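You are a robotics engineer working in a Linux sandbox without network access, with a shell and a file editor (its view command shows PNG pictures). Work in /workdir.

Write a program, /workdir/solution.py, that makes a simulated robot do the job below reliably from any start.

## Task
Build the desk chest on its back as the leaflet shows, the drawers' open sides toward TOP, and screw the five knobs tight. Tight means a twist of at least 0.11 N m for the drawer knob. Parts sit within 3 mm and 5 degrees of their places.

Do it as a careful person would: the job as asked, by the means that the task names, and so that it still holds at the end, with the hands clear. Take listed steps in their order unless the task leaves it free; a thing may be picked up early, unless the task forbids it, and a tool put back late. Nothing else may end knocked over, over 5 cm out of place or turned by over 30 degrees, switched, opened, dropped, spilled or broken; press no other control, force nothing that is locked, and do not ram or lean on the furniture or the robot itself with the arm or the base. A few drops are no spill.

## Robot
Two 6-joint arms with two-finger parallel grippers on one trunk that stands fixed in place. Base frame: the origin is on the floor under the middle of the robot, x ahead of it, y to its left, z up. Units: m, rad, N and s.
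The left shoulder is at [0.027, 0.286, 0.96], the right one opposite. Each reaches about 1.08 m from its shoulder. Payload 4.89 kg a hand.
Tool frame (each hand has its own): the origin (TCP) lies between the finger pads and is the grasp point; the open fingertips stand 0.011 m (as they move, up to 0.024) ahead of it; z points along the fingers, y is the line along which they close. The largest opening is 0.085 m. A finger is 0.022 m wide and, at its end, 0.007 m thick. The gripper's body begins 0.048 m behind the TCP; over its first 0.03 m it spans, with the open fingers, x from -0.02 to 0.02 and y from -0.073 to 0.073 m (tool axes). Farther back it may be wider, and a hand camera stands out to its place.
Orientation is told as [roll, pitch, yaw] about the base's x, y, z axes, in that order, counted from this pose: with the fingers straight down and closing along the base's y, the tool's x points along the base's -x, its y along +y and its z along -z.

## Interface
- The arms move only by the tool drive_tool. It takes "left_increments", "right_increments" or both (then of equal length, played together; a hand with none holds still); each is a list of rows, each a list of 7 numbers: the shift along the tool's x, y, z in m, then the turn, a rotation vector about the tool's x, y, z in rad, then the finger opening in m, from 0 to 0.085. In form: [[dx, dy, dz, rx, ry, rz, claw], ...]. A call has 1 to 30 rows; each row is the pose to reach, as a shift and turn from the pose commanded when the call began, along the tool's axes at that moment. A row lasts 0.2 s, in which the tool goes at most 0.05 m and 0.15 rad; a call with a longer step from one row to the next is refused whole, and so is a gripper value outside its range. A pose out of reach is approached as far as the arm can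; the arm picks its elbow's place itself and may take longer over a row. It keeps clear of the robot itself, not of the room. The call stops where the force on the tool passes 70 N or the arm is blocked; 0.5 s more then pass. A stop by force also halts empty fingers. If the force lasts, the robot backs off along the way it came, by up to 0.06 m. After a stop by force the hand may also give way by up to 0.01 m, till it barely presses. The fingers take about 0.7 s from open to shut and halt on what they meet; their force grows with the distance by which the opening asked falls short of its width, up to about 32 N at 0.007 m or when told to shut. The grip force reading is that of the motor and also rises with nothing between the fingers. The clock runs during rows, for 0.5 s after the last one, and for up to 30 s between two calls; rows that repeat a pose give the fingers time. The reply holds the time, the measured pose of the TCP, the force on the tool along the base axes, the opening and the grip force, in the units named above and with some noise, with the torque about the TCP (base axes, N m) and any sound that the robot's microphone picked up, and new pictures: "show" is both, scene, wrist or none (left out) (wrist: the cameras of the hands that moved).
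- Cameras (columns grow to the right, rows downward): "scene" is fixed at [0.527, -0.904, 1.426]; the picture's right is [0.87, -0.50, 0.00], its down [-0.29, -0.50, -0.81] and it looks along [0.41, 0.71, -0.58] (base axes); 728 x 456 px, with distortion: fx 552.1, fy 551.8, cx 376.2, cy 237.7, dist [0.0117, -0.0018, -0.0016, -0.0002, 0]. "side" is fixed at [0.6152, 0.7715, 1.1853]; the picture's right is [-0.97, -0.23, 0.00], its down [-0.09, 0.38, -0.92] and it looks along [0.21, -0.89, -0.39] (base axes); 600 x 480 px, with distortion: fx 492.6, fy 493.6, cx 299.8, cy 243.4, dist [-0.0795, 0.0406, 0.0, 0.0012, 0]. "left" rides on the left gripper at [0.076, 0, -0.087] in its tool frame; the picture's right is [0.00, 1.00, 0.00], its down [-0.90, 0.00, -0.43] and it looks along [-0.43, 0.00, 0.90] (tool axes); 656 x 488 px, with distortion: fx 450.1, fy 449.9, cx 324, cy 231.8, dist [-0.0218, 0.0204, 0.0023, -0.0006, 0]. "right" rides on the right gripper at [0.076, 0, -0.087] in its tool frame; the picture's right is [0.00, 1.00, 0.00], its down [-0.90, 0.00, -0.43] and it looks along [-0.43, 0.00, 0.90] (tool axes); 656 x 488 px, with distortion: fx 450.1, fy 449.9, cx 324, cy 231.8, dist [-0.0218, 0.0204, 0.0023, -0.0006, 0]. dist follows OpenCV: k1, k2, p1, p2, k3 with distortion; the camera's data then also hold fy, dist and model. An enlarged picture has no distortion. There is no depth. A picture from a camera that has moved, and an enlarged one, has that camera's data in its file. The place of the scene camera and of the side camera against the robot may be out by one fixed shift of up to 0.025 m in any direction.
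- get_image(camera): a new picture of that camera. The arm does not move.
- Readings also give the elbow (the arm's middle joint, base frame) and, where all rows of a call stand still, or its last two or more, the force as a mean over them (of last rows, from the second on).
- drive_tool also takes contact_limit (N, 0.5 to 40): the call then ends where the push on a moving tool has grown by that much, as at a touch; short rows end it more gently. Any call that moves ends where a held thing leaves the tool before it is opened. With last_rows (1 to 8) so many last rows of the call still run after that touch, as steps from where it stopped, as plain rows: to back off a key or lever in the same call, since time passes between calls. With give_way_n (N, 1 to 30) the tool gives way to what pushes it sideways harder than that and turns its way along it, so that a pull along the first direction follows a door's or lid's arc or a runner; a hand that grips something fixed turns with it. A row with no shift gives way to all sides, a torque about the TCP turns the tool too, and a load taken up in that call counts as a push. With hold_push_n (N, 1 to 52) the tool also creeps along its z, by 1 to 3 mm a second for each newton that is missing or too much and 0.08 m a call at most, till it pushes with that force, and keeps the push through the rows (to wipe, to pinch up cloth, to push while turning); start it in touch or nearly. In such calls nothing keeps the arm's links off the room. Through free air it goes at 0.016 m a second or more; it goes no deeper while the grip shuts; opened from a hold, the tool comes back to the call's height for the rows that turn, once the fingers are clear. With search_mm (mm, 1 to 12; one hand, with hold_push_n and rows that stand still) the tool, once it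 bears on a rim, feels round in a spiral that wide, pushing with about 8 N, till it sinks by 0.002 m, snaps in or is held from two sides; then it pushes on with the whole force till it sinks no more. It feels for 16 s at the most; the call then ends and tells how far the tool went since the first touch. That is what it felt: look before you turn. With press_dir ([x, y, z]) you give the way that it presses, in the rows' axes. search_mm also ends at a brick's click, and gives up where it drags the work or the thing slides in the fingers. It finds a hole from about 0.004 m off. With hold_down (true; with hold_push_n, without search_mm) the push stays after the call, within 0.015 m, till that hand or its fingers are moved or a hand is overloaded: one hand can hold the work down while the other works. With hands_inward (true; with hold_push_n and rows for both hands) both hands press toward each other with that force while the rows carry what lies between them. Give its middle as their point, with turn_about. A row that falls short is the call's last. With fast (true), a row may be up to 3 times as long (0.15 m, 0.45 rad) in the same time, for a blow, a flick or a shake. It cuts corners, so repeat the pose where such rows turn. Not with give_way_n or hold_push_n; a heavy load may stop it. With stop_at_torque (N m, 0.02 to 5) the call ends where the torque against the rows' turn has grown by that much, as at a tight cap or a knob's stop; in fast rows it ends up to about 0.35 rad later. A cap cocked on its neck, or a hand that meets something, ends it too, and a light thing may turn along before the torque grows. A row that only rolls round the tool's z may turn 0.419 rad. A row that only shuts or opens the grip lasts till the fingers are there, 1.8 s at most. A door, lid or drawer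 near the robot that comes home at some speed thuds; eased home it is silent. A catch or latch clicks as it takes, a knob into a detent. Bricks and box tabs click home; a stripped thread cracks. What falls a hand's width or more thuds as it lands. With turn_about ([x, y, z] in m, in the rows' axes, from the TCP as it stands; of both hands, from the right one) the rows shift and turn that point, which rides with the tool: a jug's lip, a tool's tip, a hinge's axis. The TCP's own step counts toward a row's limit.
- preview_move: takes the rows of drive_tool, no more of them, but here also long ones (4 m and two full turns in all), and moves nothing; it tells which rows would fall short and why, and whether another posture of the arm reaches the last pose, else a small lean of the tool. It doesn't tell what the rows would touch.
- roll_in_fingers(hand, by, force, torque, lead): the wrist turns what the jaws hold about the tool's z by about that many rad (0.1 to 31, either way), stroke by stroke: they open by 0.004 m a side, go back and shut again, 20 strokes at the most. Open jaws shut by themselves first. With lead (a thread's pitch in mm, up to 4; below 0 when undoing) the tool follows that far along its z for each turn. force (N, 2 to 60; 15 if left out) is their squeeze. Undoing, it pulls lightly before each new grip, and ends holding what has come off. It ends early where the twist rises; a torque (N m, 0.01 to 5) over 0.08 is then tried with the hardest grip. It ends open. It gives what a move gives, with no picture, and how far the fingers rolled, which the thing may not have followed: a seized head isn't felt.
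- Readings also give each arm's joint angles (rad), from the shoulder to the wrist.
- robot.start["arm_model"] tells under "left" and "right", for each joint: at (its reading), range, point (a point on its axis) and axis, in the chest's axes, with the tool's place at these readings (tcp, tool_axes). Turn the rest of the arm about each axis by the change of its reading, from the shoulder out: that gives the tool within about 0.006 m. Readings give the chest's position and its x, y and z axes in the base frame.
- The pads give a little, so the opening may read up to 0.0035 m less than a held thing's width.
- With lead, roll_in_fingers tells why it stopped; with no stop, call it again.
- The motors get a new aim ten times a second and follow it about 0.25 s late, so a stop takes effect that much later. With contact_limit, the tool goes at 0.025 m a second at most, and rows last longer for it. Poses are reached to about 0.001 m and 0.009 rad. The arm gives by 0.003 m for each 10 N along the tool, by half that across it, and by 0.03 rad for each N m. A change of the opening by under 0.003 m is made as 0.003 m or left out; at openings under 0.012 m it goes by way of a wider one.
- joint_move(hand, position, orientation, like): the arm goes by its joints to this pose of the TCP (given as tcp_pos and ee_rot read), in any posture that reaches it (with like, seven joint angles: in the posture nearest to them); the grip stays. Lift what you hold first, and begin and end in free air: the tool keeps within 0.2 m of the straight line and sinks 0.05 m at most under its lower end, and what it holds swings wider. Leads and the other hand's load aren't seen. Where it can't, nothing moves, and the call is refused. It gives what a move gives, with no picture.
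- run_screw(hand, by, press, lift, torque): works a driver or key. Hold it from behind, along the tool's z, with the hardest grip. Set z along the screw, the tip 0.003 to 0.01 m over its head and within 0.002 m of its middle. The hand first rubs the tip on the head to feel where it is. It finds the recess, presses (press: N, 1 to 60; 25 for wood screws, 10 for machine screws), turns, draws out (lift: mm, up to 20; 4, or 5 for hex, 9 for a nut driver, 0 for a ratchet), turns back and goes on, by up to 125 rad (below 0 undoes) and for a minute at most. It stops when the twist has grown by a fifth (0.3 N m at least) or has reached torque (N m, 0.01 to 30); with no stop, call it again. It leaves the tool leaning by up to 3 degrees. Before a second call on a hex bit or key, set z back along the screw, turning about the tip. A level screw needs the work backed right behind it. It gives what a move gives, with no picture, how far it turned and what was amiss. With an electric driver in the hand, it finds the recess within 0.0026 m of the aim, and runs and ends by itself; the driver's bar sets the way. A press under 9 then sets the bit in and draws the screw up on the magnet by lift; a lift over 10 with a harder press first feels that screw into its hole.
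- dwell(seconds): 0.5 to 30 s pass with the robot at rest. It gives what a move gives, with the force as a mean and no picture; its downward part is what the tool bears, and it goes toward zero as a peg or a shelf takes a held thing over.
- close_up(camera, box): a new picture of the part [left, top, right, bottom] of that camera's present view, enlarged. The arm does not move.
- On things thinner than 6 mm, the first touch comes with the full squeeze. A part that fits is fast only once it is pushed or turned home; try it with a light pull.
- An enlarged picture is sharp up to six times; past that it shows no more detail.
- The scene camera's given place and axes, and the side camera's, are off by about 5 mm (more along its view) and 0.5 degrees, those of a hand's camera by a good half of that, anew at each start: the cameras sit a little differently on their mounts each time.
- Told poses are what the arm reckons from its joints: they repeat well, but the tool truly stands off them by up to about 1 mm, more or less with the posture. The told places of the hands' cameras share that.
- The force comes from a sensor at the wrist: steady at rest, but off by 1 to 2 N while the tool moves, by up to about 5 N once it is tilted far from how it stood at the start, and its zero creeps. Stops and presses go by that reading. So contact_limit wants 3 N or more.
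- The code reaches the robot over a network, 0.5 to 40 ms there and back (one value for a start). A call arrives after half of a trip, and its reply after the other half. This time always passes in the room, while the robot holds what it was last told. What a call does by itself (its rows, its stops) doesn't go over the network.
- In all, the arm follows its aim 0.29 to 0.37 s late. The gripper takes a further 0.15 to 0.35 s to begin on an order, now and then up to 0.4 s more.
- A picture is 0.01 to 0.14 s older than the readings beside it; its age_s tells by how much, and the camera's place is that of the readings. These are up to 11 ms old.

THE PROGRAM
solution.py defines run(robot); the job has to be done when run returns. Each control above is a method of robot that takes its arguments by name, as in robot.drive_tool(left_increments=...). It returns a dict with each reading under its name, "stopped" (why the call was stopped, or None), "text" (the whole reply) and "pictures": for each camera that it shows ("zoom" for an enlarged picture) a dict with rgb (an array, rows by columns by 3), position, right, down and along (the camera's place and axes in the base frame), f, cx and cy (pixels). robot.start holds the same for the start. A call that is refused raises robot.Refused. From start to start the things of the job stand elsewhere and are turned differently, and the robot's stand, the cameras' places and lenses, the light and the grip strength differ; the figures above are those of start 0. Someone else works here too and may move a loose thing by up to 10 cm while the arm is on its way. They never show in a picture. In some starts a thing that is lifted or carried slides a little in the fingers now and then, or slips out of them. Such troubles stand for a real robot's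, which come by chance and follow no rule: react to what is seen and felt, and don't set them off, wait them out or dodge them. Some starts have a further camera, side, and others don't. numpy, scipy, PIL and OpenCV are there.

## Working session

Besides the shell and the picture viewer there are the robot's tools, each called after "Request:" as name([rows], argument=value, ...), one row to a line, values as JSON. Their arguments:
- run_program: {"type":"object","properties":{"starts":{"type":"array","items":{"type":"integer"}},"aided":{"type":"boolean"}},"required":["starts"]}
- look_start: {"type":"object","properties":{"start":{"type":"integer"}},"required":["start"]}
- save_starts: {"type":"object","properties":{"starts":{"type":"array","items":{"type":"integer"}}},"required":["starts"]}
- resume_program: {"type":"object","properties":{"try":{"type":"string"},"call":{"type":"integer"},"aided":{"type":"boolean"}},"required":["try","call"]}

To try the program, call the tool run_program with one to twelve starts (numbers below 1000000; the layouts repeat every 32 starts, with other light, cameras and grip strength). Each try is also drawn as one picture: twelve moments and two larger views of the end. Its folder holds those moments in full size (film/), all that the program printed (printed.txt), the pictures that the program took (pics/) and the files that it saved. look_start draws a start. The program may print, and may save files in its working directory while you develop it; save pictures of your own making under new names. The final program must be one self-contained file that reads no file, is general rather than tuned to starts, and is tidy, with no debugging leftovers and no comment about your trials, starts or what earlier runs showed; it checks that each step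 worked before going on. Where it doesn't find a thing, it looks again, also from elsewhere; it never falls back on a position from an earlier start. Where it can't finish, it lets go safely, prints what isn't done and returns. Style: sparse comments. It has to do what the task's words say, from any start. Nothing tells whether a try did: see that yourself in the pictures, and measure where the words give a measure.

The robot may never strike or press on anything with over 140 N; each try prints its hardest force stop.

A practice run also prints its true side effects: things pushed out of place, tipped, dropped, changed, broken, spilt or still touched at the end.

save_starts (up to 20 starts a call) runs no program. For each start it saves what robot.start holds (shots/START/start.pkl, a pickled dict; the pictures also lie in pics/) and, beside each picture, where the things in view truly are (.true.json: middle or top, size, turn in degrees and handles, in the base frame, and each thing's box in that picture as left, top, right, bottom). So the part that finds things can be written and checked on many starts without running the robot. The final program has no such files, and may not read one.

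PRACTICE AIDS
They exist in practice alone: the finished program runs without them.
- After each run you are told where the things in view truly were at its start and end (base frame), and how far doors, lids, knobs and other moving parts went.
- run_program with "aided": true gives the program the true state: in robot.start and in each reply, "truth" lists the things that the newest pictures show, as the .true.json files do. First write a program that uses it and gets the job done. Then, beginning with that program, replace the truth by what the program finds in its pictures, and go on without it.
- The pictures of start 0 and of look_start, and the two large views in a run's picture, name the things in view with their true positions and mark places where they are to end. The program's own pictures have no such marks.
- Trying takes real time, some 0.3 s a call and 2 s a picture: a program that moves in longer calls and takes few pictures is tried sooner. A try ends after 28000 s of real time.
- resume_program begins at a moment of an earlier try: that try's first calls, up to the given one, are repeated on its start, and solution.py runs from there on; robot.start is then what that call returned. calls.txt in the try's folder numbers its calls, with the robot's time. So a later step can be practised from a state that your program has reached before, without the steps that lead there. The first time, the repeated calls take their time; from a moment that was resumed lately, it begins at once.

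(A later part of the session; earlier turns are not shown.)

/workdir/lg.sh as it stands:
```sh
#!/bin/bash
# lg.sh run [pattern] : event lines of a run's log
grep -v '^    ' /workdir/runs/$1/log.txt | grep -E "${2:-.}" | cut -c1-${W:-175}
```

Request:
run_program(starts=[88,120,49,165,142,160,164,48,50,52,54,55], aided=true)

```text
start 88: the program ran to its end; ended at 2028 s after 947 calls; force stops 0; side effects: none; picture: runs/055_start88/film.png
truly, at the start (base frame, m): chest side middle [0.74, 0.47, 0.789], turned 90.0 degrees; chest side middle [0.739, 0.415, 0.789], turned -90.0 degrees; chest top middle [0.91, 0.37, 0.787], turned -90.0 degrees; chest shelf middle [0.96, 0.37, 0.787], turned -90.0 degrees; chest floor middle [0.86, 0.37, 0.787], turned -90.0 degrees; drawer divider middle [0.785, 0.36, 0.786], turned -90.0 degrees; drawer divider middle [0.785, 0.308, 0.786], turned -90.0 degrees; drawer divider middle [0.785, 0.256, 0.786], turned -90.0 degrees; chest foot middle [0.69, 0.345, 0.787], turned -90.0 degrees; chest foot middle [0.69, 0.275, 0.787], turned -90.0 degrees; small drawer middle [0.776, -0.195, 0.787], turned 88.0 degrees; small drawer middle [1.082, -0.21, 0.787], turned 111.0 degrees; small drawer middle [0.915, -0.459, 0.787], turned -116.0 degrees; wide drawer middle [0.933, -0.186, 0.787], turned -91.0 degrees; wide drawer middle [0.852, -0.318, 0.787], turned 168.0 degrees; drawer knob middle [0.675, 0.131, 0.751], turned -135.0 degrees
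truly, at the end (base frame, m): chest side middle [0.849, 0.174, 0.79], turned 90.0 degrees; chest side middle [0.848, -0.073, 0.79], turned -90.0 degrees; chest top middle [0.781, 0.05, 0.792], turned -90.0 degrees; chest shelf middle [0.845, 0.05, 0.792], turned -90.0 degrees; chest floor middle [0.907, 0.05, 0.792], turned -90.0 degrees; drawer divider middle [0.876, 0.05, 0.792], turned -90.0 degrees; drawer divider middle [0.813, 0.091, 0.792], turned -90.0 degrees; drawer divider middle [0.813, 0.01, 0.792], turned -90.0 degrees; chest foot middle [0.937, 0.174, 0.792], turned -90.0 degrees; chest foot middle [0.935, -0.074, 0.792], turned -91.0 degrees; small drawer middle [0.813, 0.131, 0.797], turned -91.0 degrees; small drawer middle [0.813, 0.05, 0.797], turned -91.0 degrees; small drawer middle [0.812, -0.031, 0.797], turned -92.0 degrees; wide drawer middle [0.875, -0.011, 0.797], turned -90.0 degrees; wide drawer middle [0.876, 0.111, 0.797], turned -91.0 degrees; drawer knob middle [0.813, 0.131, 0.847], turned -144.0 degrees
Trouble: a small drawer is no longer where it was
The chest is built and its knobs are tight.

start 120: the program ran to its end; ended at 2146 s after 947 calls; force stops 0; side effects: none; picture: runs/055_start120/film.png
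truly, at the start (base frame, m): chest side middle [0.74, 0.47, 0.789], turned 90.0 degrees; chest side middle [0.739, 0.415, 0.789], turned -90.0 degrees; chest top middle [0.91, 0.37, 0.787], turned -90.0 degrees; chest shelf middle [0.96, 0.37, 0.787], turned -90.0 degrees; chest floor middle [0.86, 0.37, 0.787], turned -90.0 degrees; drawer divider middle [0.785, 0.36, 0.786], turned -90.0 degrees; drawer divider middle [0.785, 0.308, 0.786], turned -90.0 degrees; drawer divider middle [0.785, 0.256, 0.786], turned -90.0 degrees; chest foot middle [0.69, 0.345, 0.787], turned -90.0 degrees; chest foot middle [0.69, 0.275, 0.787], turned -90.0 degrees; small drawer middle [0.776, -0.195, 0.787], turned 88.0 degrees; small drawer middle [1.082, -0.21, 0.787], turned 111.0 degrees; small drawer middle [0.915, -0.459, 0.787], turned -116.0 degrees; wide drawer middle [0.933, -0.186, 0.787], turned -91.0 degrees; wide drawer middle [0.852, -0.318, 0.787], turned 168.0 degrees; drawer knob middle [0.675, 0.131, 0.751], turned -135.0 degrees
truly, at the end (base frame, m): chest side middle [0.849, 0.174, 0.79], turned 90.0 degrees; chest side middle [0.849, -0.073, 0.79], turned -90.0 degrees; chest top middle [0.781, 0.05, 0.792], turned 90.0 degrees; chest shelf middle [0.845, 0.05, 0.792], turned -90.0 degrees; chest floor middle [0.907, 0.051, 0.792], turned -90.0 degrees; drawer divider middle [0.784, 0.357, 0.787], turned -90.0 degrees; drawer divider middle [0.813, 0.09, 0.792], turned -90.0 degrees; drawer divider middle [0.813, 0.009, 0.792], turned -90.0 degrees; chest foot middle [0.69, 0.345, 0.787], turned -90.0 degrees; chest foot middle [0.69, 0.275, 0.787], turned -90.0 degrees; small drawer middle [0.776, -0.195, 0.787], turned 88.0 degrees; small drawer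 middle [1.082, -0.21, 0.787], turned 111.0 degrees; small drawer middle [0.915, -0.459, 0.787], turned -116.0 degrees; wide drawer middle [0.933, -0.186, 0.787], turned -91.0 degrees; wide drawer middle [0.852, -0.318, 0.787], turned 168.0 degrees; drawer knob middle [0.673, 0.132, 0.751], turned -136.0 degrees
Trouble: a top slipped out of the fingers
Trouble: a top is no longer where it was
Trouble: the top is not home
Trouble: the top does not go in
Trouble: a divider is no longer where it was
Trouble: there is no way to get at the lower divider
Trouble: there is no way to get at the lower divider
Trouble: there is no way to get at the lower divider
Trouble: there is no way to get at the lower divider
Trouble: there is no way to get at the lower divider
Stopped: too many troubles
Not done: lower divider, right foot, left foot, drawer 1, drawer 2, drawer 3, drawer 4, drawer 5, knob 1, knob 2, knob 3, knob 4, knob 5

start 49: the program ran to its end; ended at 2267 s after 924 calls; force stops 0; side effects: none; picture: runs/055_start49/film.png
truly, at the start (base frame, m): chest side middle [0.74, 0.42, 0.789], turned 90.0 degrees; chest side middle [0.739, 0.365, 0.789], turned -90.0 degrees; chest top middle [0.91, 0.32, 0.787], turned -90.0 degrees; chest shelf middle [0.96, 0.32, 0.787], turned -90.0 degrees; chest floor middle [0.86, 0.32, 0.787], turned -90.0 degrees; drawer divider middle [0.785, 0.31, 0.786], turned -90.0 degrees; drawer divider middle [0.785, 0.258, 0.786], turned -90.0 degrees; drawer divider middle [0.785, 0.206, 0.786], turned -90.0 degrees; chest foot middle [0.69, 0.295, 0.787], turned -90.0 degrees; chest foot middle [0.69, 0.225, 0.787], turned -90.0 degrees; small drawer middle [0.669, -0.334, 0.787], turned 67.0 degrees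; small drawer middle [1.106, -0.297, 0.787], turned -2.0 degrees; small drawer middle [0.86, -0.386, 0.787], turned 13.0 degrees; wide drawer middle [0.865, -0.239, 0.787], turned 143.0 degrees; wide drawer middle [0.895, -0.503, 0.787], turned -39.0 degrees; drawer knob middle [0.679, 0.088, 0.751], turned 49.0 degrees
truly, at the end (base frame, m): chest side middle [0.849, 0.123, 0.79], turned 90.0 degrees; chest side middle [0.848, -0.124, 0.79], turned -90.0 degrees; chest top middle [0.781, 0.0, 0.792], turned -90.0 degrees; chest shelf middle [0.845, 0.0, 0.792], turned -90.0 degrees; chest floor middle [0.908, 0.0, 0.792], turned -90.0 degrees; drawer divider middle [0.876, 0.0, 0.792], turned -90.0 degrees; drawer divider middle [0.813, 0.041, 0.792], turned -91.0 degrees; drawer divider middle [0.813, -0.04, 0.792], turned -91.0 degrees; chest foot middle [0.936, 0.123, 0.792], turned -91.0 degrees; chest foot middle [0.935, -0.124, 0.792], turned -90.0 degrees; small drawer middle [0.813, 0.081, 0.797], turned -91.0 degrees; small drawer middle [0.813, -0.08, 0.797], turned -92.0 degrees; small drawer middle [0.813, 0.0, 0.797], turned -91.0 degrees; wide drawer middle [0.876, 0.061, 0.797], turned -91.0 degrees; wide drawer middle [0.876, -0.061, 0.797], turned -91.0 degrees; drawer knob middle [0.876, 0.061, 0.847], turned 47.0 degrees
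Trouble: a wide drawer is no longer where it was
The chest is built and its knobs are tight.

start 165: the program ran to its end; ended at 1995 s after 943 calls; force stops 0; side effects: none; picture: runs/055_start165/film.png
truly, at the start (base frame, m): chest side middle [0.79, 0.37, 0.789], turned 90.0 degrees; chest side middle [0.789, 0.315, 0.789], turned -90.0 degrees; chest top middle [0.96, 0.27, 0.787], turned -90.0 degrees; chest shelf middle [1.01, 0.27, 0.787], turned -90.0 degrees; chest floor middle [0.91, 0.27, 0.787], turned -90.0 degrees; drawer divider middle [0.835, 0.26, 0.786], turned -90.0 degrees; drawer divider middle [0.835, 0.208, 0.786], turned -90.0 degrees; drawer divider middle [0.835, 0.156, 0.786], turned -90.0 degrees; chest foot middle [0.74, 0.245, 0.787], turned -90.0 degrees; chest foot middle [0.74, 0.175, 0.787], turned -90.0 degrees; small drawer middle [0.787, -0.391, 0.787], turned -109.0 degrees; small drawer middle [0.886, -0.292, 0.787], turned 127.0 degrees; small drawer middle [0.721, -0.239, 0.787], turned 94.0 degrees; wide drawer middle [1.062, -0.293, 0.787], turned -96.0 degrees; wide drawer middle [1.127, -0.492, 0.787], turned -180.0 degrees; drawer knob middle [0.714, -0.547, 0.751], turned 76.0 degrees
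truly, at the end (base frame, m): chest side middle [0.9, 0.073, 0.79], turned 90.0 degrees; chest side middle [0.898, -0.174, 0.79], turned -90.0 degrees; chest top middle [0.831, -0.05, 0.792], turned -90.0 degrees; chest shelf middle [0.895, -0.051, 0.792], turned -90.0 degrees; chest floor middle [0.958, -0.051, 0.792], turned -90.0 degrees; drawer divider middle [0.927, -0.051, 0.792], turned -90.0 degrees; drawer divider middle [0.863, -0.011, 0.792], turned -91.0 degrees; drawer divider middle [0.863, -0.091, 0.792], turned -91.0 degrees; chest foot middle [0.986, 0.073, 0.792], turned -90.0 degrees; chest foot middle [0.985, -0.174, 0.792], turned -90.0 degrees; small drawer middle [0.863, -0.131, 0.797], turned -92.0 degrees; small drawer middle [0.864, 0.03, 0.797], turned -92.0 degrees; small drawer middle [0.863, -0.051, 0.797], turned -92.0 degrees; wide drawer middle [0.926, -0.112, 0.797], turned -91.0 degrees; wide drawer middle [0.927, 0.01, 0.797], turned -91.0 degrees; drawer knob middle [0.863, -0.131, 0.847], turned 122.0 degrees
The chest is built and its knobs are tight.

start 142: the program ran to its end; ended at 2532 s after 1084 calls; force stops 0; side effects: none; picture: runs/055_start142/film.png
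truly, at the start (base frame, m): chest side middle [0.74, 0.32, 0.789], turned 90.0 degrees; chest side middle [0.739, 0.265, 0.789], turned -90.0 degrees; chest top middle [0.91, 0.22, 0.787], turned -90.0 degrees; chest shelf middle [0.96, 0.22, 0.787], turned -90.0 degrees; chest floor middle [0.86, 0.22, 0.787], turned -90.0 degrees; drawer divider middle [0.785, 0.21, 0.786], turned -90.0 degrees; drawer divider middle [0.785, 0.158, 0.786], turned -90.0 degrees; drawer divider middle [0.785, 0.106, 0.786], turned -90.0 degrees; chest foot middle [0.69, 0.195, 0.787], turned -90.0 degrees; chest foot middle [0.69, 0.125, 0.787], turned -90.0 degrees; small drawer middle [1.012, -0.107, 0.787], turned 29.0 degrees; small drawer middle [0.724, -0.577, 0.787], turned -86.0 degrees; small drawer middle [0.932, -0.651, 0.787], turned -126.0 degrees; wide drawer middle [0.953, -0.366, 0.787], turned -64.0 degrees; wide drawer middle [0.999, -0.505, 0.787], turned -111.0 degrees; drawer knob middle [0.687, -0.178, 0.751], turned -21.0 degrees
truly, at the end (base frame, m): chest side middle [0.85, 0.024, 0.79], turned 90.0 degrees; chest side middle [0.848, -0.224, 0.79], turned -90.0 degrees; chest top middle [0.781, -0.1, 0.792], turned -91.0 degrees; chest shelf middle [0.845, -0.1, 0.792], turned -91.0 degrees; chest floor middle [0.908, -0.1, 0.792], turned -90.0 degrees; drawer divider middle [0.876, -0.099, 0.792], turned -91.0 degrees; drawer divider middle [0.813, -0.059, 0.792], turned -91.0 degrees; drawer divider middle [0.813, -0.14, 0.792], turned -90.0 degrees; chest foot middle [0.937, 0.024, 0.792], turned -89.0 degrees; chest foot middle [0.935, -0.224, 0.792], turned -90.0 degrees; small drawer middle [0.813, -0.1, 0.797], turned -92.0 degrees; small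 drawer middle [0.814, -0.019, 0.797], turned -92.0 degrees; small drawer middle [0.812, -0.181, 0.797], turned -92.0 degrees; wide drawer middle [0.876, -0.16, 0.797], turned -91.0 degrees; wide drawer middle [0.877, -0.039, 0.797], turned -91.0 degrees; drawer knob middle [0.814, -0.019, 0.847], turned -20.0 degrees
Trouble: a side slipped out of the fingers
Trouble: a knob slipped out of the fingers
The chest is built and its knobs are tight.

start 160: the program ran to its end; ended at 2360 s after 953 calls; force stops 0; side effects: none; picture: runs/055_start160/film.png
truly, at the start (base frame, m): chest side middle [0.789, 0.32, 0.789], turned 90.0 degrees; chest side middle [0.789, 0.265, 0.789], turned -90.0 degrees; chest top middle [0.96, 0.22, 0.787], turned -90.0 degrees; chest shelf middle [1.01, 0.22, 0.787], turned -90.0 degrees; chest floor middle [0.91, 0.22, 0.787], turned -90.0 degrees; drawer divider middle [0.835, 0.21, 0.786], turned -90.0 degrees; drawer divider middle [0.835, 0.158, 0.786], turned -90.0 degrees; drawer divider middle [0.835, 0.106, 0.786], turned -90.0 degrees; chest foot middle [0.74, 0.195, 0.787], turned -90.0 degrees; chest foot middle [0.74, 0.125, 0.787], turned -90.0 degrees; small drawer middle [1.075, -0.25, 0.787], turned -55.0 degrees; small drawer middle [0.795, -0.459, 0.787], turned 157.0 degrees; small drawer middle [0.903, -0.335, 0.787], turned -67.0 degrees; wide drawer middle [1.073, -0.386, 0.787], turned -89.0 degrees; wide drawer middle [0.961, -0.44, 0.787], turned -156.0 degrees; drawer knob middle [0.785, -0.311, 0.751], turned 155.0 degrees
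truly, at the end (base frame, m): chest side middle [0.899, 0.023, 0.79], turned 90.0 degrees; chest side middle [0.899, -0.224, 0.79], turned -90.0 degrees; chest top middle [0.831, -0.1, 0.792], turned -90.0 degrees; chest shelf middle [0.895, -0.101, 0.792], turned -90.0 degrees; chest floor middle [0.958, -0.101, 0.792], turned -90.0 degrees; drawer divider middle [0.926, -0.101, 0.792], turned -90.0 degrees; drawer divider middle [0.863, -0.06, 0.792], turned -91.0 degrees; drawer divider middle [0.863, -0.141, 0.792], turned -91.0 degrees; chest foot middle [0.987, 0.023, 0.792], turned -90.0 degrees; chest foot middle [0.986, -0.224, 0.792], turned -90.0 degrees; small drawer middle [0.863, -0.019, 0.797], turned -91.0 degrees; small drawer middle [0.863, -0.181, 0.797], turned -91.0 degrees; small drawer middle [0.863, -0.1, 0.797], turned -91.0 degrees; wide drawer middle [0.926, -0.161, 0.797], turned -90.0 degrees; wide drawer middle [0.926, -0.04, 0.797], turned -90.0 degrees; drawer knob middle [0.863, -0.019, 0.847], turned -176.0 degrees
Trouble: a wide drawer is no longer where it was
The chest is built and its knobs are tight.

start 164: the program ran to its end; ended at 2437 s after 1025 calls; force stops 0; side effects: none; picture: runs/055_start164/film.png
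truly, at the start (base frame, m): chest side middle [0.79, 0.32, 0.789], turned 90.0 degrees; chest side middle [0.789, 0.265, 0.789], turned -90.0 degrees; chest top middle [0.96, 0.22, 0.787], turned -90.0 degrees; chest shelf middle [1.01, 0.22, 0.787], turned -90.0 degrees; chest floor middle [0.91, 0.22, 0.787], turned -90.0 degrees; drawer divider middle [0.835, 0.21, 0.786], turned -90.0 degrees; drawer divider middle [0.835, 0.158, 0.786], turned -90.0 degrees; drawer divider middle [0.835, 0.106, 0.786], turned -90.0 degrees; chest foot middle [0.74, 0.195, 0.787], turned -90.0 degrees; chest foot middle [0.74, 0.125, 0.787], turned -90.0 degrees; small drawer middle [0.737, -0.28, 0.787], turned -163.0 degrees; small drawer middle [0.719, -0.545, 0.787], turned -21.0 degrees; small drawer middle [0.905, -0.402, 0.787], turned 88.0 degrees; wide drawer middle [1.131, -0.428, 0.787], turned 27.0 degrees; wide drawer middle [0.887, -0.576, 0.787], turned -61.0 degrees; drawer knob middle [0.915, -0.313, 0.751], turned -33.0 degrees
truly, at the end (base frame, m): chest side middle [0.899, 0.023, 0.79], turned 90.0 degrees; chest side middle [0.899, -0.224, 0.79], turned -90.0 degrees; chest top middle [0.831, -0.101, 0.792], turned -90.0 degrees; chest shelf middle [0.895, -0.101, 0.792], turned -90.0 degrees; chest floor middle [0.958, -0.101, 0.792], turned -90.0 degrees; drawer divider middle [0.926, -0.101, 0.792], turned -90.0 degrees; drawer divider middle [0.862, -0.061, 0.792], turned -90.0 degrees; drawer divider middle [0.862, -0.141, 0.792], turned -90.0 degrees; chest foot middle [0.987, 0.023, 0.792], turned -90.0 degrees; chest foot middle [0.986, -0.224, 0.792], turned -90.0 degrees; small drawer middle [0.863, -0.02, 0.797], turned -91.0 degrees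; small drawer middle [0.863, -0.182, 0.797], turned -91.0 degrees; small drawer middle [0.863, -0.101, 0.797], turned -91.0 degrees; wide drawer middle [0.926, -0.161, 0.797], turned -90.0 degrees; wide drawer middle [0.926, -0.04, 0.797], turned -90.0 degrees; drawer knob middle [0.926, -0.161, 0.847], turned -16.0 degrees
Trouble: a knob slipped out of the fingers
The chest is built and its knobs are tight.

start 48: the program ran to its end; ended at 1895 s after 902 calls; force stops 0; side effects: none; picture: runs/055_start48/film.png
truly, at the start (base frame, m): chest side middle [0.74, 0.37, 0.789], turned 90.0 degrees; chest side middle [0.739, 0.315, 0.789], turned -90.0 degrees; chest top middle [0.91, 0.27, 0.787], turned -90.0 degrees; chest shelf middle [0.96, 0.27, 0.787], turned -90.0 degrees; chest floor middle [0.86, 0.27, 0.787], turned -90.0 degrees; drawer divider middle [0.785, 0.26, 0.786], turned -90.0 degrees; drawer divider middle [0.785, 0.208, 0.786], turned -90.0 degrees; drawer divider middle [0.785, 0.156, 0.786], turned -90.0 degrees; chest foot middle [0.69, 0.245, 0.787], turned -90.0 degrees; chest foot middle [0.69, 0.175, 0.787], turned -90.0 degrees; small drawer middle [0.882, -0.496, 0.787], turned 43.0 degrees; small drawer middle [0.844, -0.327, 0.787], turned -46.0 degrees; small drawer middle [0.67, -0.339, 0.787], turned -64.0 degrees; wide drawer middle [1.069, -0.267, 0.787], turned 165.0 degrees; wide drawer middle [1.0, -0.416, 0.787], turned 75.0 degrees; drawer knob middle [0.709, -0.25, 0.751], turned 33.0 degrees
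truly, at the end (base frame, m): chest side middle [0.849, 0.074, 0.79], turned 90.0 degrees; chest side middle [0.848, -0.173, 0.79], turned -90.0 degrees; chest top middle [0.781, -0.05, 0.792], turned -90.0 degrees; chest shelf middle [0.844, -0.05, 0.792], turned -90.0 degrees; chest floor middle [0.907, -0.049, 0.792], turned -90.0 degrees; drawer divider middle [0.876, -0.05, 0.792], turned -90.0 degrees; drawer divider middle [0.812, -0.01, 0.792], turned -91.0 degrees; drawer divider middle [0.813, -0.09, 0.792], turned -90.0 degrees; chest foot middle [0.936, 0.074, 0.792], turned -90.0 degrees; chest foot middle [0.935, -0.174, 0.792], turned -91.0 degrees; small drawer middle [0.813, -0.131, 0.797], turned -91.0 degrees; small drawer middle [0.813, 0.031, 0.797], turned -91.0 degrees; small drawer middle [0.813, -0.05, 0.797], turned -91.0 degrees; wide drawer middle [0.876, 0.011, 0.797], turned -91.0 degrees; wide drawer middle [0.876, -0.111, 0.797], turned -90.0 degrees; drawer knob middle [0.813, -0.05, 0.847], turned 52.0 degrees
The chest is built and its knobs are tight.

start 50: the program did not end by itself; ended at 72 s after 50 calls; force stops 0; side effects: none; picture: runs/055_start50/film.png
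truly, at the start (base frame, m): chest side middle [0.74, 0.37, 0.789], turned 90.0 degrees; chest side middle [0.739, 0.315, 0.789], turned -90.0 degrees; chest top middle [0.91, 0.27, 0.787], turned -90.0 degrees; chest shelf middle [0.96, 0.27, 0.787], turned -90.0 degrees; chest floor middle [0.86, 0.27, 0.787], turned -90.0 degrees; drawer divider middle [0.785, 0.26, 0.786], turned -90.0 degrees; drawer divider middle [0.785, 0.208, 0.786], turned -90.0 degrees; drawer divider middle [0.785, 0.156, 0.786], turned -90.0 degrees; chest foot middle [0.69, 0.245, 0.787], turned -90.0 degrees; chest foot middle [0.69, 0.175, 0.787], turned -90.0 degrees; small drawer middle [1.003, -0.103, 0.787], turned -112.0 degrees; small drawer middle [0.674, -0.278, 0.787], turned 147.0 degrees; small drawer middle [0.832, -0.36, 0.787], turned -47.0 degrees; wide drawer middle [1.056, -0.336, 0.787], turned -79.0 degrees; wide drawer middle [0.961, -0.52, 0.787], turned 33.0 degrees; drawer knob middle [0.856, -0.452, 0.751], turned -155.0 degrees
truly, at the end (base frame, m): chest side middle [0.74, 0.37, 0.789], turned 90.0 degrees; chest side middle [0.739, 0.315, 0.789], turned -90.0 degrees; chest top middle [0.91, 0.27, 0.787], turned -90.0 degrees; chest shelf middle [0.96, 0.27, 0.787], turned -90.0 degrees; chest floor middle [0.86, 0.27, 0.787], turned -90.0 degrees; drawer divider middle [0.785, 0.26, 0.786], turned -90.0 degrees; drawer divider middle [0.785, 0.208, 0.786], turned -90.0 degrees; drawer divider middle [0.785, 0.156, 0.786], turned -90.0 degrees; chest foot middle [0.69, 0.245, 0.787], turned -90.0 degrees; chest foot middle [0.69, 0.175, 0.787], turned -90.0 degrees; small drawer middle [1.003, -0.103, 0.787], turned -112.0 degrees; small drawer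 middle [0.674, -0.278, 0.787], turned 147.0 degrees; small drawer middle [0.832, -0.36, 0.787], turned -47.0 degrees; wide drawer middle [1.056, -0.336, 0.787], turned -79.0 degrees; wide drawer middle [0.961, -0.52, 0.787], turned 33.0 degrees; drawer knob middle [0.856, -0.452, 0.751], turned -155.0 degrees

start 52: the program ran to its end; ended at 2234 s after 898 calls; force stops 0; side effects: none; picture: runs/055_start52/film.png
truly, at the start (base frame, m): chest side middle [0.74, 0.37, 0.789], turned 90.0 degrees; chest side middle [0.739, 0.315, 0.789], turned -90.0 degrees; chest top middle [0.91, 0.27, 0.787], turned -90.0 degrees; chest shelf middle [0.96, 0.27, 0.787], turned -90.0 degrees; chest floor middle [0.86, 0.27, 0.787], turned -90.0 degrees; drawer divider middle [0.785, 0.26, 0.786], turned -90.0 degrees; drawer divider middle [0.785, 0.208, 0.786], turned -90.0 degrees; drawer divider middle [0.785, 0.156, 0.786], turned -90.0 degrees; chest foot middle [0.69, 0.245, 0.787], turned -90.0 degrees; chest foot middle [0.69, 0.175, 0.787], turned -90.0 degrees; small drawer middle [0.748, -0.371, 0.787], turned 128.0 degrees; small drawer middle [0.672, -0.184, 0.787], turned -142.0 degrees; small drawer middle [0.846, -0.394, 0.787], turned -108.0 degrees; wide drawer middle [1.012, -0.279, 0.787], turned 86.0 degrees; wide drawer middle [0.944, -0.444, 0.787], turned -87.0 degrees; drawer knob middle [0.927, -0.227, 0.751], turned -82.0 degrees
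truly, at the end (base frame, m): chest side middle [0.849, 0.073, 0.79], turned 90.0 degrees; chest side middle [0.848, -0.174, 0.79], turned -90.0 degrees; chest top middle [0.781, -0.051, 0.792], turned -90.0 degrees; chest shelf middle [0.845, -0.051, 0.792], turned -90.0 degrees; chest floor middle [0.908, -0.051, 0.792], turned -90.0 degrees; drawer divider middle [0.876, -0.051, 0.792], turned -91.0 degrees; drawer divider middle [0.813, -0.01, 0.792], turned -90.0 degrees; drawer divider middle [0.813, -0.091, 0.792], turned -91.0 degrees; chest foot middle [0.936, 0.073, 0.792], turned -89.0 degrees; chest foot middle [0.935, -0.175, 0.792], turned -91.0 degrees; small drawer middle [0.813, -0.051, 0.797], turned -91.0 degrees; small drawer middle [0.813, 0.031, 0.797], turned -91.0 degrees; small drawer middle [0.812, -0.132, 0.797], turned -92.0 degrees; wide drawer middle [0.876, 0.009, 0.797], turned -91.0 degrees; wide drawer middle [0.876, -0.112, 0.797], turned -91.0 degrees; drawer knob middle [0.876, 0.009, 0.847], turned -98.0 degrees
The chest is built and its knobs are tight.

start 54: the program ran to its end; ended at 2370 s after 978 calls; force stops 0; side effects: none; picture: runs/055_start54/film.png
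truly, at the start (base frame, m): chest side middle [0.74, 0.47, 0.789], turned 90.0 degrees; chest side middle [0.739, 0.415, 0.789], turned -90.0 degrees; chest top middle [0.91, 0.37, 0.787], turned -90.0 degrees; chest shelf middle [0.96, 0.37, 0.787], turned -90.0 degrees; chest floor middle [0.86, 0.37, 0.787], turned -90.0 degrees; drawer divider middle [0.785, 0.36, 0.786], turned -90.0 degrees; drawer divider middle [0.785, 0.308, 0.786], turned -90.0 degrees; drawer divider middle [0.785, 0.256, 0.786], turned -90.0 degrees; chest foot middle [0.69, 0.345, 0.787], turned -90.0 degrees; chest foot middle [0.69, 0.275, 0.787], turned -90.0 degrees; small drawer middle [0.843, -0.298, 0.787], turned -101.0 degrees; small drawer middle [0.734, -0.317, 0.787], turned 59.0 degrees; small drawer middle [1.026, -0.382, 0.787], turned 0.0 degrees; wide drawer middle [1.01, -0.028, 0.787], turned 76.0 degrees; wide drawer middle [0.902, -0.462, 0.787], turned 98.0 degrees; drawer knob middle [0.986, -0.275, 0.751], turned 37.0 degrees
truly, at the end (base frame, m): chest side middle [0.849, 0.173, 0.79], turned 90.0 degrees; chest side middle [0.849, -0.075, 0.79], turned -90.0 degrees; chest top middle [0.781, 0.049, 0.792], turned -90.0 degrees; chest shelf middle [0.844, 0.049, 0.792], turned -90.0 degrees; chest floor middle [0.907, 0.049, 0.792], turned -90.0 degrees; drawer divider middle [0.876, 0.049, 0.792], turned -90.0 degrees; drawer divider middle [0.813, 0.09, 0.792], turned -90.0 degrees; drawer divider middle [0.812, 0.008, 0.792], turned -90.0 degrees; chest foot middle [0.936, 0.173, 0.792], turned -90.0 degrees; chest foot middle [0.935, -0.074, 0.792], turned -90.0 degrees; small drawer middle [0.813, 0.13, 0.797], turned -91.0 degrees; small drawer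 middle [0.812, 0.048, 0.797], turned -91.0 degrees; small drawer middle [0.812, -0.032, 0.797], turned -91.0 degrees; wide drawer middle [0.876, -0.012, 0.797], turned -91.0 degrees; wide drawer middle [0.876, 0.11, 0.797], turned -90.0 degrees; drawer knob middle [0.812, 0.048, 0.847], turned 64.0 degrees
Trouble: a small drawer slipped out of the fingers
The chest is built and its knobs are tight.

start 55: the program ran to its end; ended at 2144 s after 892 calls; force stops 0; side effects: none; picture: runs/055_start55/film.png
truly, at the start (base frame, m): chest side middle [0.74, 0.37, 0.789], turned 90.0 degrees; chest side middle [0.739, 0.315, 0.789], turned -90.0 degrees; chest top middle [0.91, 0.27, 0.787], turned -90.0 degrees; chest shelf middle [0.96, 0.27, 0.787], turned -90.0 degrees; chest floor middle [0.86, 0.27, 0.787], turned -90.0 degrees; drawer divider middle [0.785, 0.26, 0.786], turned -90.0 degrees; drawer divider middle [0.785, 0.208, 0.786], turned -90.0 degrees; drawer divider middle [0.785, 0.156, 0.786], turned -90.0 degrees; chest foot middle [0.69, 0.245, 0.787], turned -90.0 degrees; chest foot middle [0.69, 0.175, 0.787], turned -90.0 degrees; small drawer middle [0.974, -0.404, 0.787], turned -46.0 degrees; small drawer middle [0.739, -0.415, 0.787], turned 87.0 degrees; small drawer middle [0.774, -0.312, 0.787], turned 73.0 degrees; wide drawer middle [0.704, -0.136, 0.787], turned -93.0 degrees; wide drawer middle [0.632, -0.319, 0.787], turned 86.0 degrees; drawer knob middle [0.709, -0.531, 0.751], turned 59.0 degrees
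truly, at the end (base frame, m): chest side middle [0.849, 0.074, 0.79], turned 90.0 degrees; chest side middle [0.848, -0.174, 0.79], turned -90.0 degrees; chest top middle [0.781, -0.049, 0.792], turned -90.0 degrees; chest shelf middle [0.845, -0.05, 0.792], turned -90.0 degrees; chest floor middle [0.908, -0.05, 0.792], turned -90.0 degrees; drawer divider middle [0.876, -0.05, 0.792], turned -90.0 degrees; drawer divider middle [0.813, -0.009, 0.792], turned -90.0 degrees; drawer divider middle [0.813, -0.09, 0.792], turned -90.0 degrees; chest foot middle [0.936, 0.073, 0.792], turned -89.0 degrees; chest foot middle [0.935, -0.174, 0.792], turned -90.0 degrees; small drawer middle [0.813, -0.05, 0.797], turned -91.0 degrees; small drawer middle [0.813, -0.13, 0.797], turned -91.0 degrees; small drawer middle [0.813, 0.031, 0.797], turned -91.0 degrees; wide drawer middle [0.876, 0.011, 0.797], turned -91.0 degrees; wide drawer middle [0.876, -0.111, 0.797], turned -91.0 degrees; drawer knob middle [0.813, -0.13, 0.847], turned 98.0 degrees
The chest is built and its knobs are tight.
```

```bash
cd /workdir; ls -la runs/055_start50 | grep -v -E "_(cal|sur)_" ; cat runs/055_start50/printed.txt | tail; tail -5 runs/055_start50/calls.txt; tail -12 runs/055_start50/log.txt | cut -c1-200; ls -la --time-style=full-iso runs/055_start50 | sort -k7 | tail -8
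```

```text
total 11748
drwxr-xr-x  4 agent agent    4096 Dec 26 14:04 .
drwxr-xr-x 67 agent agent    4096 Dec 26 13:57 ..
-rw-r--r--  1 agent agent    1008 Jan  1  1970 calls.txt
drwxr-xr-x  2 agent agent    4096 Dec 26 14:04 film
-rw-r--r--  1 agent agent 1590949 Jan  1  1970 film.png
-rw-r--r--  1 agent agent    3961 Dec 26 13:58 log.txt
drwxr-xr-x  2 agent agent    4096 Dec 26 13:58 pics
-rw-r--r--  1 agent agent       0 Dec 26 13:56 printed.txt
-rw-r--r--  1 agent agent  118460 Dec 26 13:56 solution.py
46 67.3 s get_image
47 69.2 s drive_tool
48 69.2 s get_image
49 71.7 s drive_tool
50 71.7 s get_image
    27 r t40 9 T[-0.1137 -0.1745  0.2631][ 0.14 -0.25  1.02] e [-0.5 -0.1  0.5 -6.  -0.7  3.3] F [ 0.1 -0.4 -0.1] M [0.04 0.03 0.03] b0.03 g 0.0851 m0.216 
    29 r t43 9 T[-0.0184 -0.0489  0.1989][-0.1   0.09  1.63] e [-0.   1.  -0.1  1.1 -1.7  1.9] F [ 0.3 -0.1  0.3] M [0.01 0.04 0.01] b0.01 g 0.0851 m0.050 
    31 r t46 9 T[-0.039  -0.0452  0.1787][-0.04  0.07  0.93] e [ 0.3  0.3  0.  -2.3  0.   0.8] F [0.2 0.1 0.1] M [-0.05  0.01  0.03] b0.02 g 0.0851 m0.065 
    33 r t48 9 T[-0.1629 -0.0686  0.21  ][ 0.06 -0.32  0.32] e [ 0.  -0.1 -0.2  2.4 -0.7 -1.7] F [-0.2 -0.9  0.7] M [0.08 0.02 0.03] b0.03 g 0.0851 m0.275 
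    35 r t51 8 T[-0.1097 -0.0138  0.2861][ 0.    0.03 -0.07] e [-0.5 -0.3 -0.3  1.5  2.  -2.2] F [ 0.1  0.3 -0.2] M [-0.07  0.01  0.  ] b-0.01 g 0.0851 m0.087 
    37 r t54 9 T[-0.0478  0.0076  0.197 ][ 0.03  0.07 -0.77] e [ 0.3  0.2 -0.3  0.6 -1.   2.6] F [-0.1  0.4 -0.2] M [-0.07  0.01  0.02] b0.01 g 0.0851 m0.057 
    39 r t56 8 T[-0.1334  0.0112  0.209 ][-0.03 -0.23 -0.27] e [ 0.1 -0.4  0.3 -0.5 -0.3  0.8] F [ 0.5 -0.4  0.5] M [ 0.02  0.07 -0.01] b-0.03 g 0.0851 m0.172 
    41 r t62 10 T[-0.1501 -0.0715  0.3831][-0.03  0.17  0.3 ] e [ 0.5  0.4  0.1 -2.4  1.5 -2.8] F [ 0.2  0.6 -0. ] M [-0.09  0.03  0.03] b0.00 g 0.0851 m0.055 
    43 r t65 8 T[-0.0508 -0.2213  0.3611][ 0.   -0.03  0.5 ] e [-0.5 -0.1  0.4 -3.  -0.4 -4.2] F [-0.2  0.1  0.2] M [-0.06 -0.05 -0.01] b0.00 g 0.0851 m0.077 
    45 r t67 9 T[-0.0934 -0.4196  0.3829][ 0.    0.17 -0.  ] e [ 0.5  0.4 -0.1  0.  -4.9 -0.1] F [-0.   0.6 -0.4] M [-0.08  0.02  0.04] b0.01 g 0.0851 m0.064 
    47 r t69 6 T[-0.0217 -0.3755  0.3606][-0.01 -0.03 -0.3 ] e [ 0.2  0.6 -0.1 -2.2 -0.2  2.8] F [0.1 0.3 0.2] M [-0.06  0.01  0.02] b-0.01 g 0.0851 m0.065 
    49 r t72 9 T[-0.0998 -0.1669  0.3679][ 0.01  0.02 -0.69] e [-0.2 -0.8  0.3 -1.6  1.5  5.9] F [ 0.3  0.2 -0.2] M [-0.05  0.05  0.03] b-0.01 g 0.0851 m0.093 
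-rw-r--r--  1 agent agent  355841 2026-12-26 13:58:17.701972553 +0000 024_sur_r.png
-rw-r--r--  1 agent agent    7769 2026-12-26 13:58:17.706274491 +0000 024_sur_r.pkl
-rw-r--r--  1 agent agent    3961 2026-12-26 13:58:18.997972593 +0000 log.txt
drwxr-xr-x  2 agent agent    4096 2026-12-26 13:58:19.773043297 +0000 pics
-rw-r--r--  1 agent agent  370521 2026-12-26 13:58:19.921972622 +0000 025_sur_r.png
-rw-r--r--  1 agent agent    7769 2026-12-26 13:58:19.926076179 +0000 025_sur_r.pkl
drwxr-xr-x  2 agent agent    4096 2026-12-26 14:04:00.293983145 +0000 film
drwxr-xr-x  4 agent agent    4096 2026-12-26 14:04:00.729983159 +0000 .
```

```bash
cd /workdir && W=200 ./lg.sh 055_start120 | awk '/PLAN top/{f=1} f' | head -90
```

```text
PLAN top T[0.0609 0.3201 0.0471][-0.02 -0.01  1.57]  0.94 l w12 tip[0 0 8] tilt0.02 -> top
 last look d[-0.   0.2  0. ][ 0  0 -3]
TROUBLE a top slipped out of the fingers
 search 070_rev_l top [-0.028  0.098  0.03 ] [0.67, 0.57, 0.54] T[-0.0087  0.3117  0.0507][-0.5  -0.77  1.88] truth[0 1 2] y-65.0 t45 3s
 search 074_close_l top [-0.009  0.312  0.051] [0.74, 0.74, 0.74] T[-0.0086  0.3118  0.0509][-0.5  -0.77  1.88] truth[0 1 2] y-65.0 t45 1s
 check 070_rev_l top ok s0.67 vis0.29 d[0.1 0.2 0.1][ 0  1 -1] truth[0 1 2] y-65.0 t45
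 check 070_rev_l divider ok s0.40 vis0.40 d[-2.4  0.1 -0.6][35  1  0] truth[1 5 2] y-90.0 t7
 check 070_rev_l divider ok s0.58 vis0.38 d[-1.9 -0.2 -0.4][ 1 11 14] truth[0 1 0] y-89.0 t0
 check 070_rev_l divider LOST s0.24 vis0.29 d[0. 0. 0.][0 0 0] truth[-5 -4  3] y-90.0 t10
 check 070_rev_l foot ok s0.61 vis0.32 d[-1.  -0.  -1.1][-6  1 12] truth[0 1 2] y-90.0 t0
 check 070_rev_l foot ok s0.58 vis0.14 d[-0.8  0.9 -1.5][ 2 -2 -4] truth[0 0 2] y-90.0 t0
 check 070_rev_l knob ok s0.70 vis0.61 d[ 0.7 -2.1 -5. ][    0     0 -1681] truth[0 1 0] y-135.0 t0
 check 070_rev_l knob ok s0.67 vis0.37 d[-0.   0.6  1.1][  0   0 115] truth[-44 192  -2] y-135.0 t0
 check 070_rev_l knob ok s0.68 vis0.46 d[ 0.1 -0.2  0.5][ -1   0 473] truth[-24 121  -1] y-135.0 t0
 search 070_rev_l divider [-0.028  0.098  0.03 ] [0.6, 0.59, 0.57] T[0.0655 0.0446 0.0942][-1.12 -1.54 -1.34] truth[-131  166  -47] y-90.0 t7 2s
 search 078_close_l divider [0.065 0.045 0.094] [0.51, 0.5, 0.5] T[0.0704 0.0328 0.0944][-1.49  0.99  0.86] truth[-136  178  -47] y-90.0 t7 2s
ADVANCE call 218 open 17
 check 080_study_l top ok s0.73 vis0.57 d[ 0.1 -0.5 -0.3][0 3 0] truth[0 1 1] y-65.0 t45
PLAN top T[-0.0085  0.3116  0.0512][-0.5  -0.77  1.88]  2.05 l w12 tip[  0   0 -17] tilt0.79 -> top
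TROUBLE a top is no longer where it was
 search 088_rev_l top [-0.009  0.312  0.03 ] [0.7, 0.7, 0.7] T[0.0119 0.3214 0.0242][-1.35  0.93 -0.94] truth[0 1 0] y-69.0 t90 5s
 search 092_close_l top [0.012 0.321 0.024] [0.74, 0.74, 0.74] T[0.012  0.3216 0.0245][-1.02 -1.48  1.47] truth[-1  1  0] y-69.0 t90 2s
 check 088_rev_l top ok s0.70 vis0.68 d[-0.1  0.3  0.1][2 0 1] truth[0 1 0] y-69.0 t90
 check 088_rev_l shelf ok s0.70 vis0.43 d[-0.1  0.4 -0.3][ 1  0 -2] truth[0 1 1] y-90.0 t0
 check 088_rev_l divider LOST s0.34 vis0.40 d[0. 0. 0.][0 0 0] truth[1 5 2] y-90.0 t7
 check 088_rev_l divider ok s0.57 vis0.40 d[0.6 0.3 0.5][ -1 -10  -5] truth[0 1 0] y-89.0 t0
 check 088_rev_l foot ok s0.65 vis0.40 d[0.3 0.1 1.2][  2   2 -23] truth[0 1 1] y-90.0 t0
 check 088_rev_l foot ok s0.63 vis0.40 d[ 0.3 -0.   1.6][16  3 27] truth[0 0 1] y-90.0 t0
 search 088_rev_l divider [-0.009  0.312  0.03 ] [0.57, 0.57, 0.57] T[-0.0653  0.2098  0.0468][0.   0.2  3.13] truth[0 1 1] y-90.0 t7 2s
 search 096_close_l divider [-0.065  0.21   0.047] [0.68, 0.64, 0.55] T[-0.065   0.2106  0.0463][-0.1 -0.  -0. ] truth[-1  0  1] y-90.0 t7 1s
ADVANCE call 255 open 17
 check 098_study_l top ok s0.68 vis0.68 d[ 0.  -0.4 -0.1][5 0 2] truth[-1  1  0] y-69.0 t90
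PLAN top T[0.012  0.3215 0.0245][-1.02 -1.48  1.47]  NONE
 LANE 40 T[0.008  0.3215 0.0245][-1.02 -1.48  1.47] T[-0.232   0.5115  0.0245][-0.01 -2.22  2.22] 1s
 search 105_rev_l top [-0.112  0.511  0.03 ] [0.74, 0.74, 0.74] T[-0.0433  0.503   0.0066][-0.01  2.21 -2.23] truth[0 1 0] y1.0 t90 3s
 search 109_close_l top [-0.043  0.503  0.007] [0.72, 0.72, 0.71] T[-0.0433  0.503   0.0063][-0.01  2.23 -2.2 ] truth[0 1 0] y1.0 t90 1s
 check 105_rev_l top ok s0.74 vis0.65 d[-0.   0.1  0.2][-12  -1   0] truth[0 1 0] y1.0 t90
 check 105_rev_l foot ok s0.62 vis0.23 d[0.1 0.  0. ][ -7   3 -16] truth[0 0 1] y-90.0 t0
ADVANCE call 287 open 17
 check 111_study_l top ok s0.74 vis0.62 d[-0.2  0.2  0.1][1 2 0] truth[0 1 0] y1.0 t90
PLAN top T[-0.0431  0.5027  0.0063][-0.01  2.22 -2.21]  NONE
 LANE 20 T[-0.042   0.5027  0.0063][-0.01  2.22 -2.21] T[-0.232   0.5127  0.0063][-0.01  2.22 -2.21] 1s
 search 118_rev_l top [-0.232  0.513  0.03 ] [0.7, 0.7, 0.7] T[-0.23    0.5118  0.0061][-0.01  2.22 -2.21] truth[0 1 0] y1.0 t90 4s
 search 122_close_l top [-0.23   0.512  0.006] [0.72, 0.72, 0.72] T[-0.2302  0.5116  0.0058][-1.56 -0.01  0.01] truth[0 1 1] y1.0 t90 2s
 check 118_rev_l top ok s0.70 vis0.67 d[ 0.2 -0.3  0.1][-4 -1  0] truth[0 1 0] y1.0 t90
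 check 118_rev_l foot ok s0.66 vis0.32 d[-0.3  0.2  0.4][-1  1  4] truth[0 0 0] y-90.0 t0
ADVANCE call 319 open 17
 check 124_study_l top ok s0.73 vis0.67 d[-0.4  0.1  0. ][-4  0  3] truth[0 1 0] y1.0 t90
PLAN top T[-0.2304  0.5117  0.006 ][-1.57 -0.01  0.01]  5.12 l w12 tip[-60   0 -17] tilt1.57 -> top
PLAN top T[-0.2304  0.5117  0.006 ][-1.57 -0.01  0.01]  5.24 l w12 tip[-60   0   9] tilt1.57 -> top
PLAN top T[-0.2304  0.5117  0.006 ][-1.57 -0.01  0.01]  5.43 l w12 tip[-40   0  17] tilt1.57 -> top
 last look d[-0.  0.  0.][0 0 0]
 regard 127 False s0.47/0.53 d[-0.9 -0.1 -0.2][ 0 50  1] TAKEN truth[0 0 0] y90.0 t177
 regard 129 False s0.39/0.54 d[-2.   0.   0.1][  0 107   0] TAKEN truth[0 0 1] y90.0 t174
 regard 131 False s0.39/0.53 d[-3.  -0.1 -0. ][ 0 98  0] TAKEN truth[0 1 0] y90.0 t173
 regard 133 False s0.52/0.52 d[-0.1 -0.1  0.4][ 0 25  0] TAKEN truth[0 1 0] y89.0 t175
 regard 135 True s0.55/0.55 d[ 0.  -0.   0.1][ 0 16  0] TAKEN truth[0 1 0] y89.0 t175
 check 137_home_l top LOST s0.16 vis0.47 d[0. 0. 0.][0 0 0] truth[-74  -7 -24] y86.0 t103
 PRESS
 check 139_home_l top LOST s0.15 vis0.47 d[0. 0. 0.][0 0 0] truth[-74  -7 -24] y86.0 t103
 PRESS
 check 141_home_l top LOST s0.16 vis0.47 d[0. 0. 0.][0 0 0] truth[-74  -7 -24] y86.0 t103
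 PRESS
TROUBLE the top is not home
 search 148_rev_l top [-0.083  0.014  0.03 ] [0.7, 0.7, 0.7] T[-0.143  -0.0075  0.0279][-1.38  1.4  -1.2 ] truth[0 0 0] y86.0 t103 4s
 search 152_close_l top [-0.143 -0.008  0.028] [0.7, 0.7, 0.7] T[-0.1431 -0.0075  0.0282][-1.38  1.4  -1.2 ] truth[0 0 0] y86.0 t103 2s
 check 148_rev_l top ok s0.70 vis0.70 d[0.  0.2 0.2][0 0 0] truth[0 0 0] y86.0 t103
 check 148_rev_l divider ok s0.65 vis0.41 d[ 0.3 -0.2  0.3][ 6  6 -1] truth[0 0 1] y-90.0 t7
 check 148_rev_l divider ok s0.42 vis0.18 d[-0.4  0.2 -0.9][5 4 4] truth[0 0 1] y-89.0 t0
 check 148_rev_l divider LOST s0.23 vis0.34 d[0. 0. 0.][0 0 0] truth[-136  178  -47] y-90.0 t7
 check 148_rev_l foot ok s0.58 vis0.26 d[-0.2 -0.8 -0.5][  0   1 -17] truth[0 2 1] y-90.0 t0
 check 148_rev_l knob ok s0.61 vis0.27 d[-1.1  2.1  0.4][    0     0 -1187] truth[ 0  1 -1] y-136.0 t0
 check 148_rev_l knob ok s0.00 vis0.00 d[ 0. -0.  0.][0 0 0] truth[-46 193  -2] y-136.0 t0
 check 148_rev_l knob ok s0.00 vis0.00 d[0. 0. 0.][0 0 0] truth[-26 122  -1] y-136.0 t0
 search 148_rev_l divider [-0.083  0.014  0.03 ] [0.58, 0.57, 0.53] T[ 0.0629 -0.0322  0.0987][ 1.16  0.94 -1.09] truth[-129  242  -51] y-90.0 t7 3s
 search 156_close_l divider [ 0.063 -0.032  0.099] [0.54, 0.54, 0.52] T[ 0.0659 -0.0585  0.1024][-1.48  1.13  0.93] truth[-132  269  -55] y-90.0 t7 2s
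ADVANCE call 452 open 17
 check 158_study_l top ok s0.71 vis0.69 d[0.2 0.1 0.1][-1  0 -1] truth[0 0 1] y86.0 t103
PLAN top T[-0.1429 -0.0077  0.0278][-1.39  1.4  -1.2 ]  7.99 l w12 tip[-60   0  34] tilt1.34 -> T[-0.2    -0.08    0.0425][0.   0.   1.57]
 last look d[ 0. -0. -0.][0 0 0]
 regard 161 True s0.58/0.58 d[ 0.9 -0.1 -0.5][-1  9  1] TAKEN truth[1 0 0] y90.0 t180
ADVANCE call 470 open 17
 check 163_study_l top ok s0.70 vis0.55 d[ 0.9  0.3 -0.4][-6  1  1] truth[0 0 0] y90.0 t180
PLAN top T[-0.1999 -0.0795  0.0426][-0.01 -0.    1.57]  0.81 l w12 tip[  0   0 -17] tilt0.01 -> top
 last look d[-0.   0.3  0. ][ 0  0 -1]
 regard 166 True s0.55/0.55 d[ 1.2 -0.1 -0.2][ 0 -2  0] TAKEN truth[0 0 0] y90.0 t180
 regard 168 False s0.41/0.52 d[-1.6 -0.2  0.4][ 0 76 -1] TAKEN truth[0 0 0] y90.0 t176
 regard 170 False s0.42/0.55 d[-1.7 -0.1  0.1][ 0 76 -1] TAKEN truth[0 1 0] y90.0 t175
 regard 172 False s0.43/0.54 d[-1.9 -0.1 -0.2][ 0 76  0] TAKEN truth[-1  0  0] y90.0 t176
 regard 174 False s0.43/0.55 d[-1.7  0.   0.5][ 0 69  0] TAKEN truth[0 0 0] y90.0 t176
```

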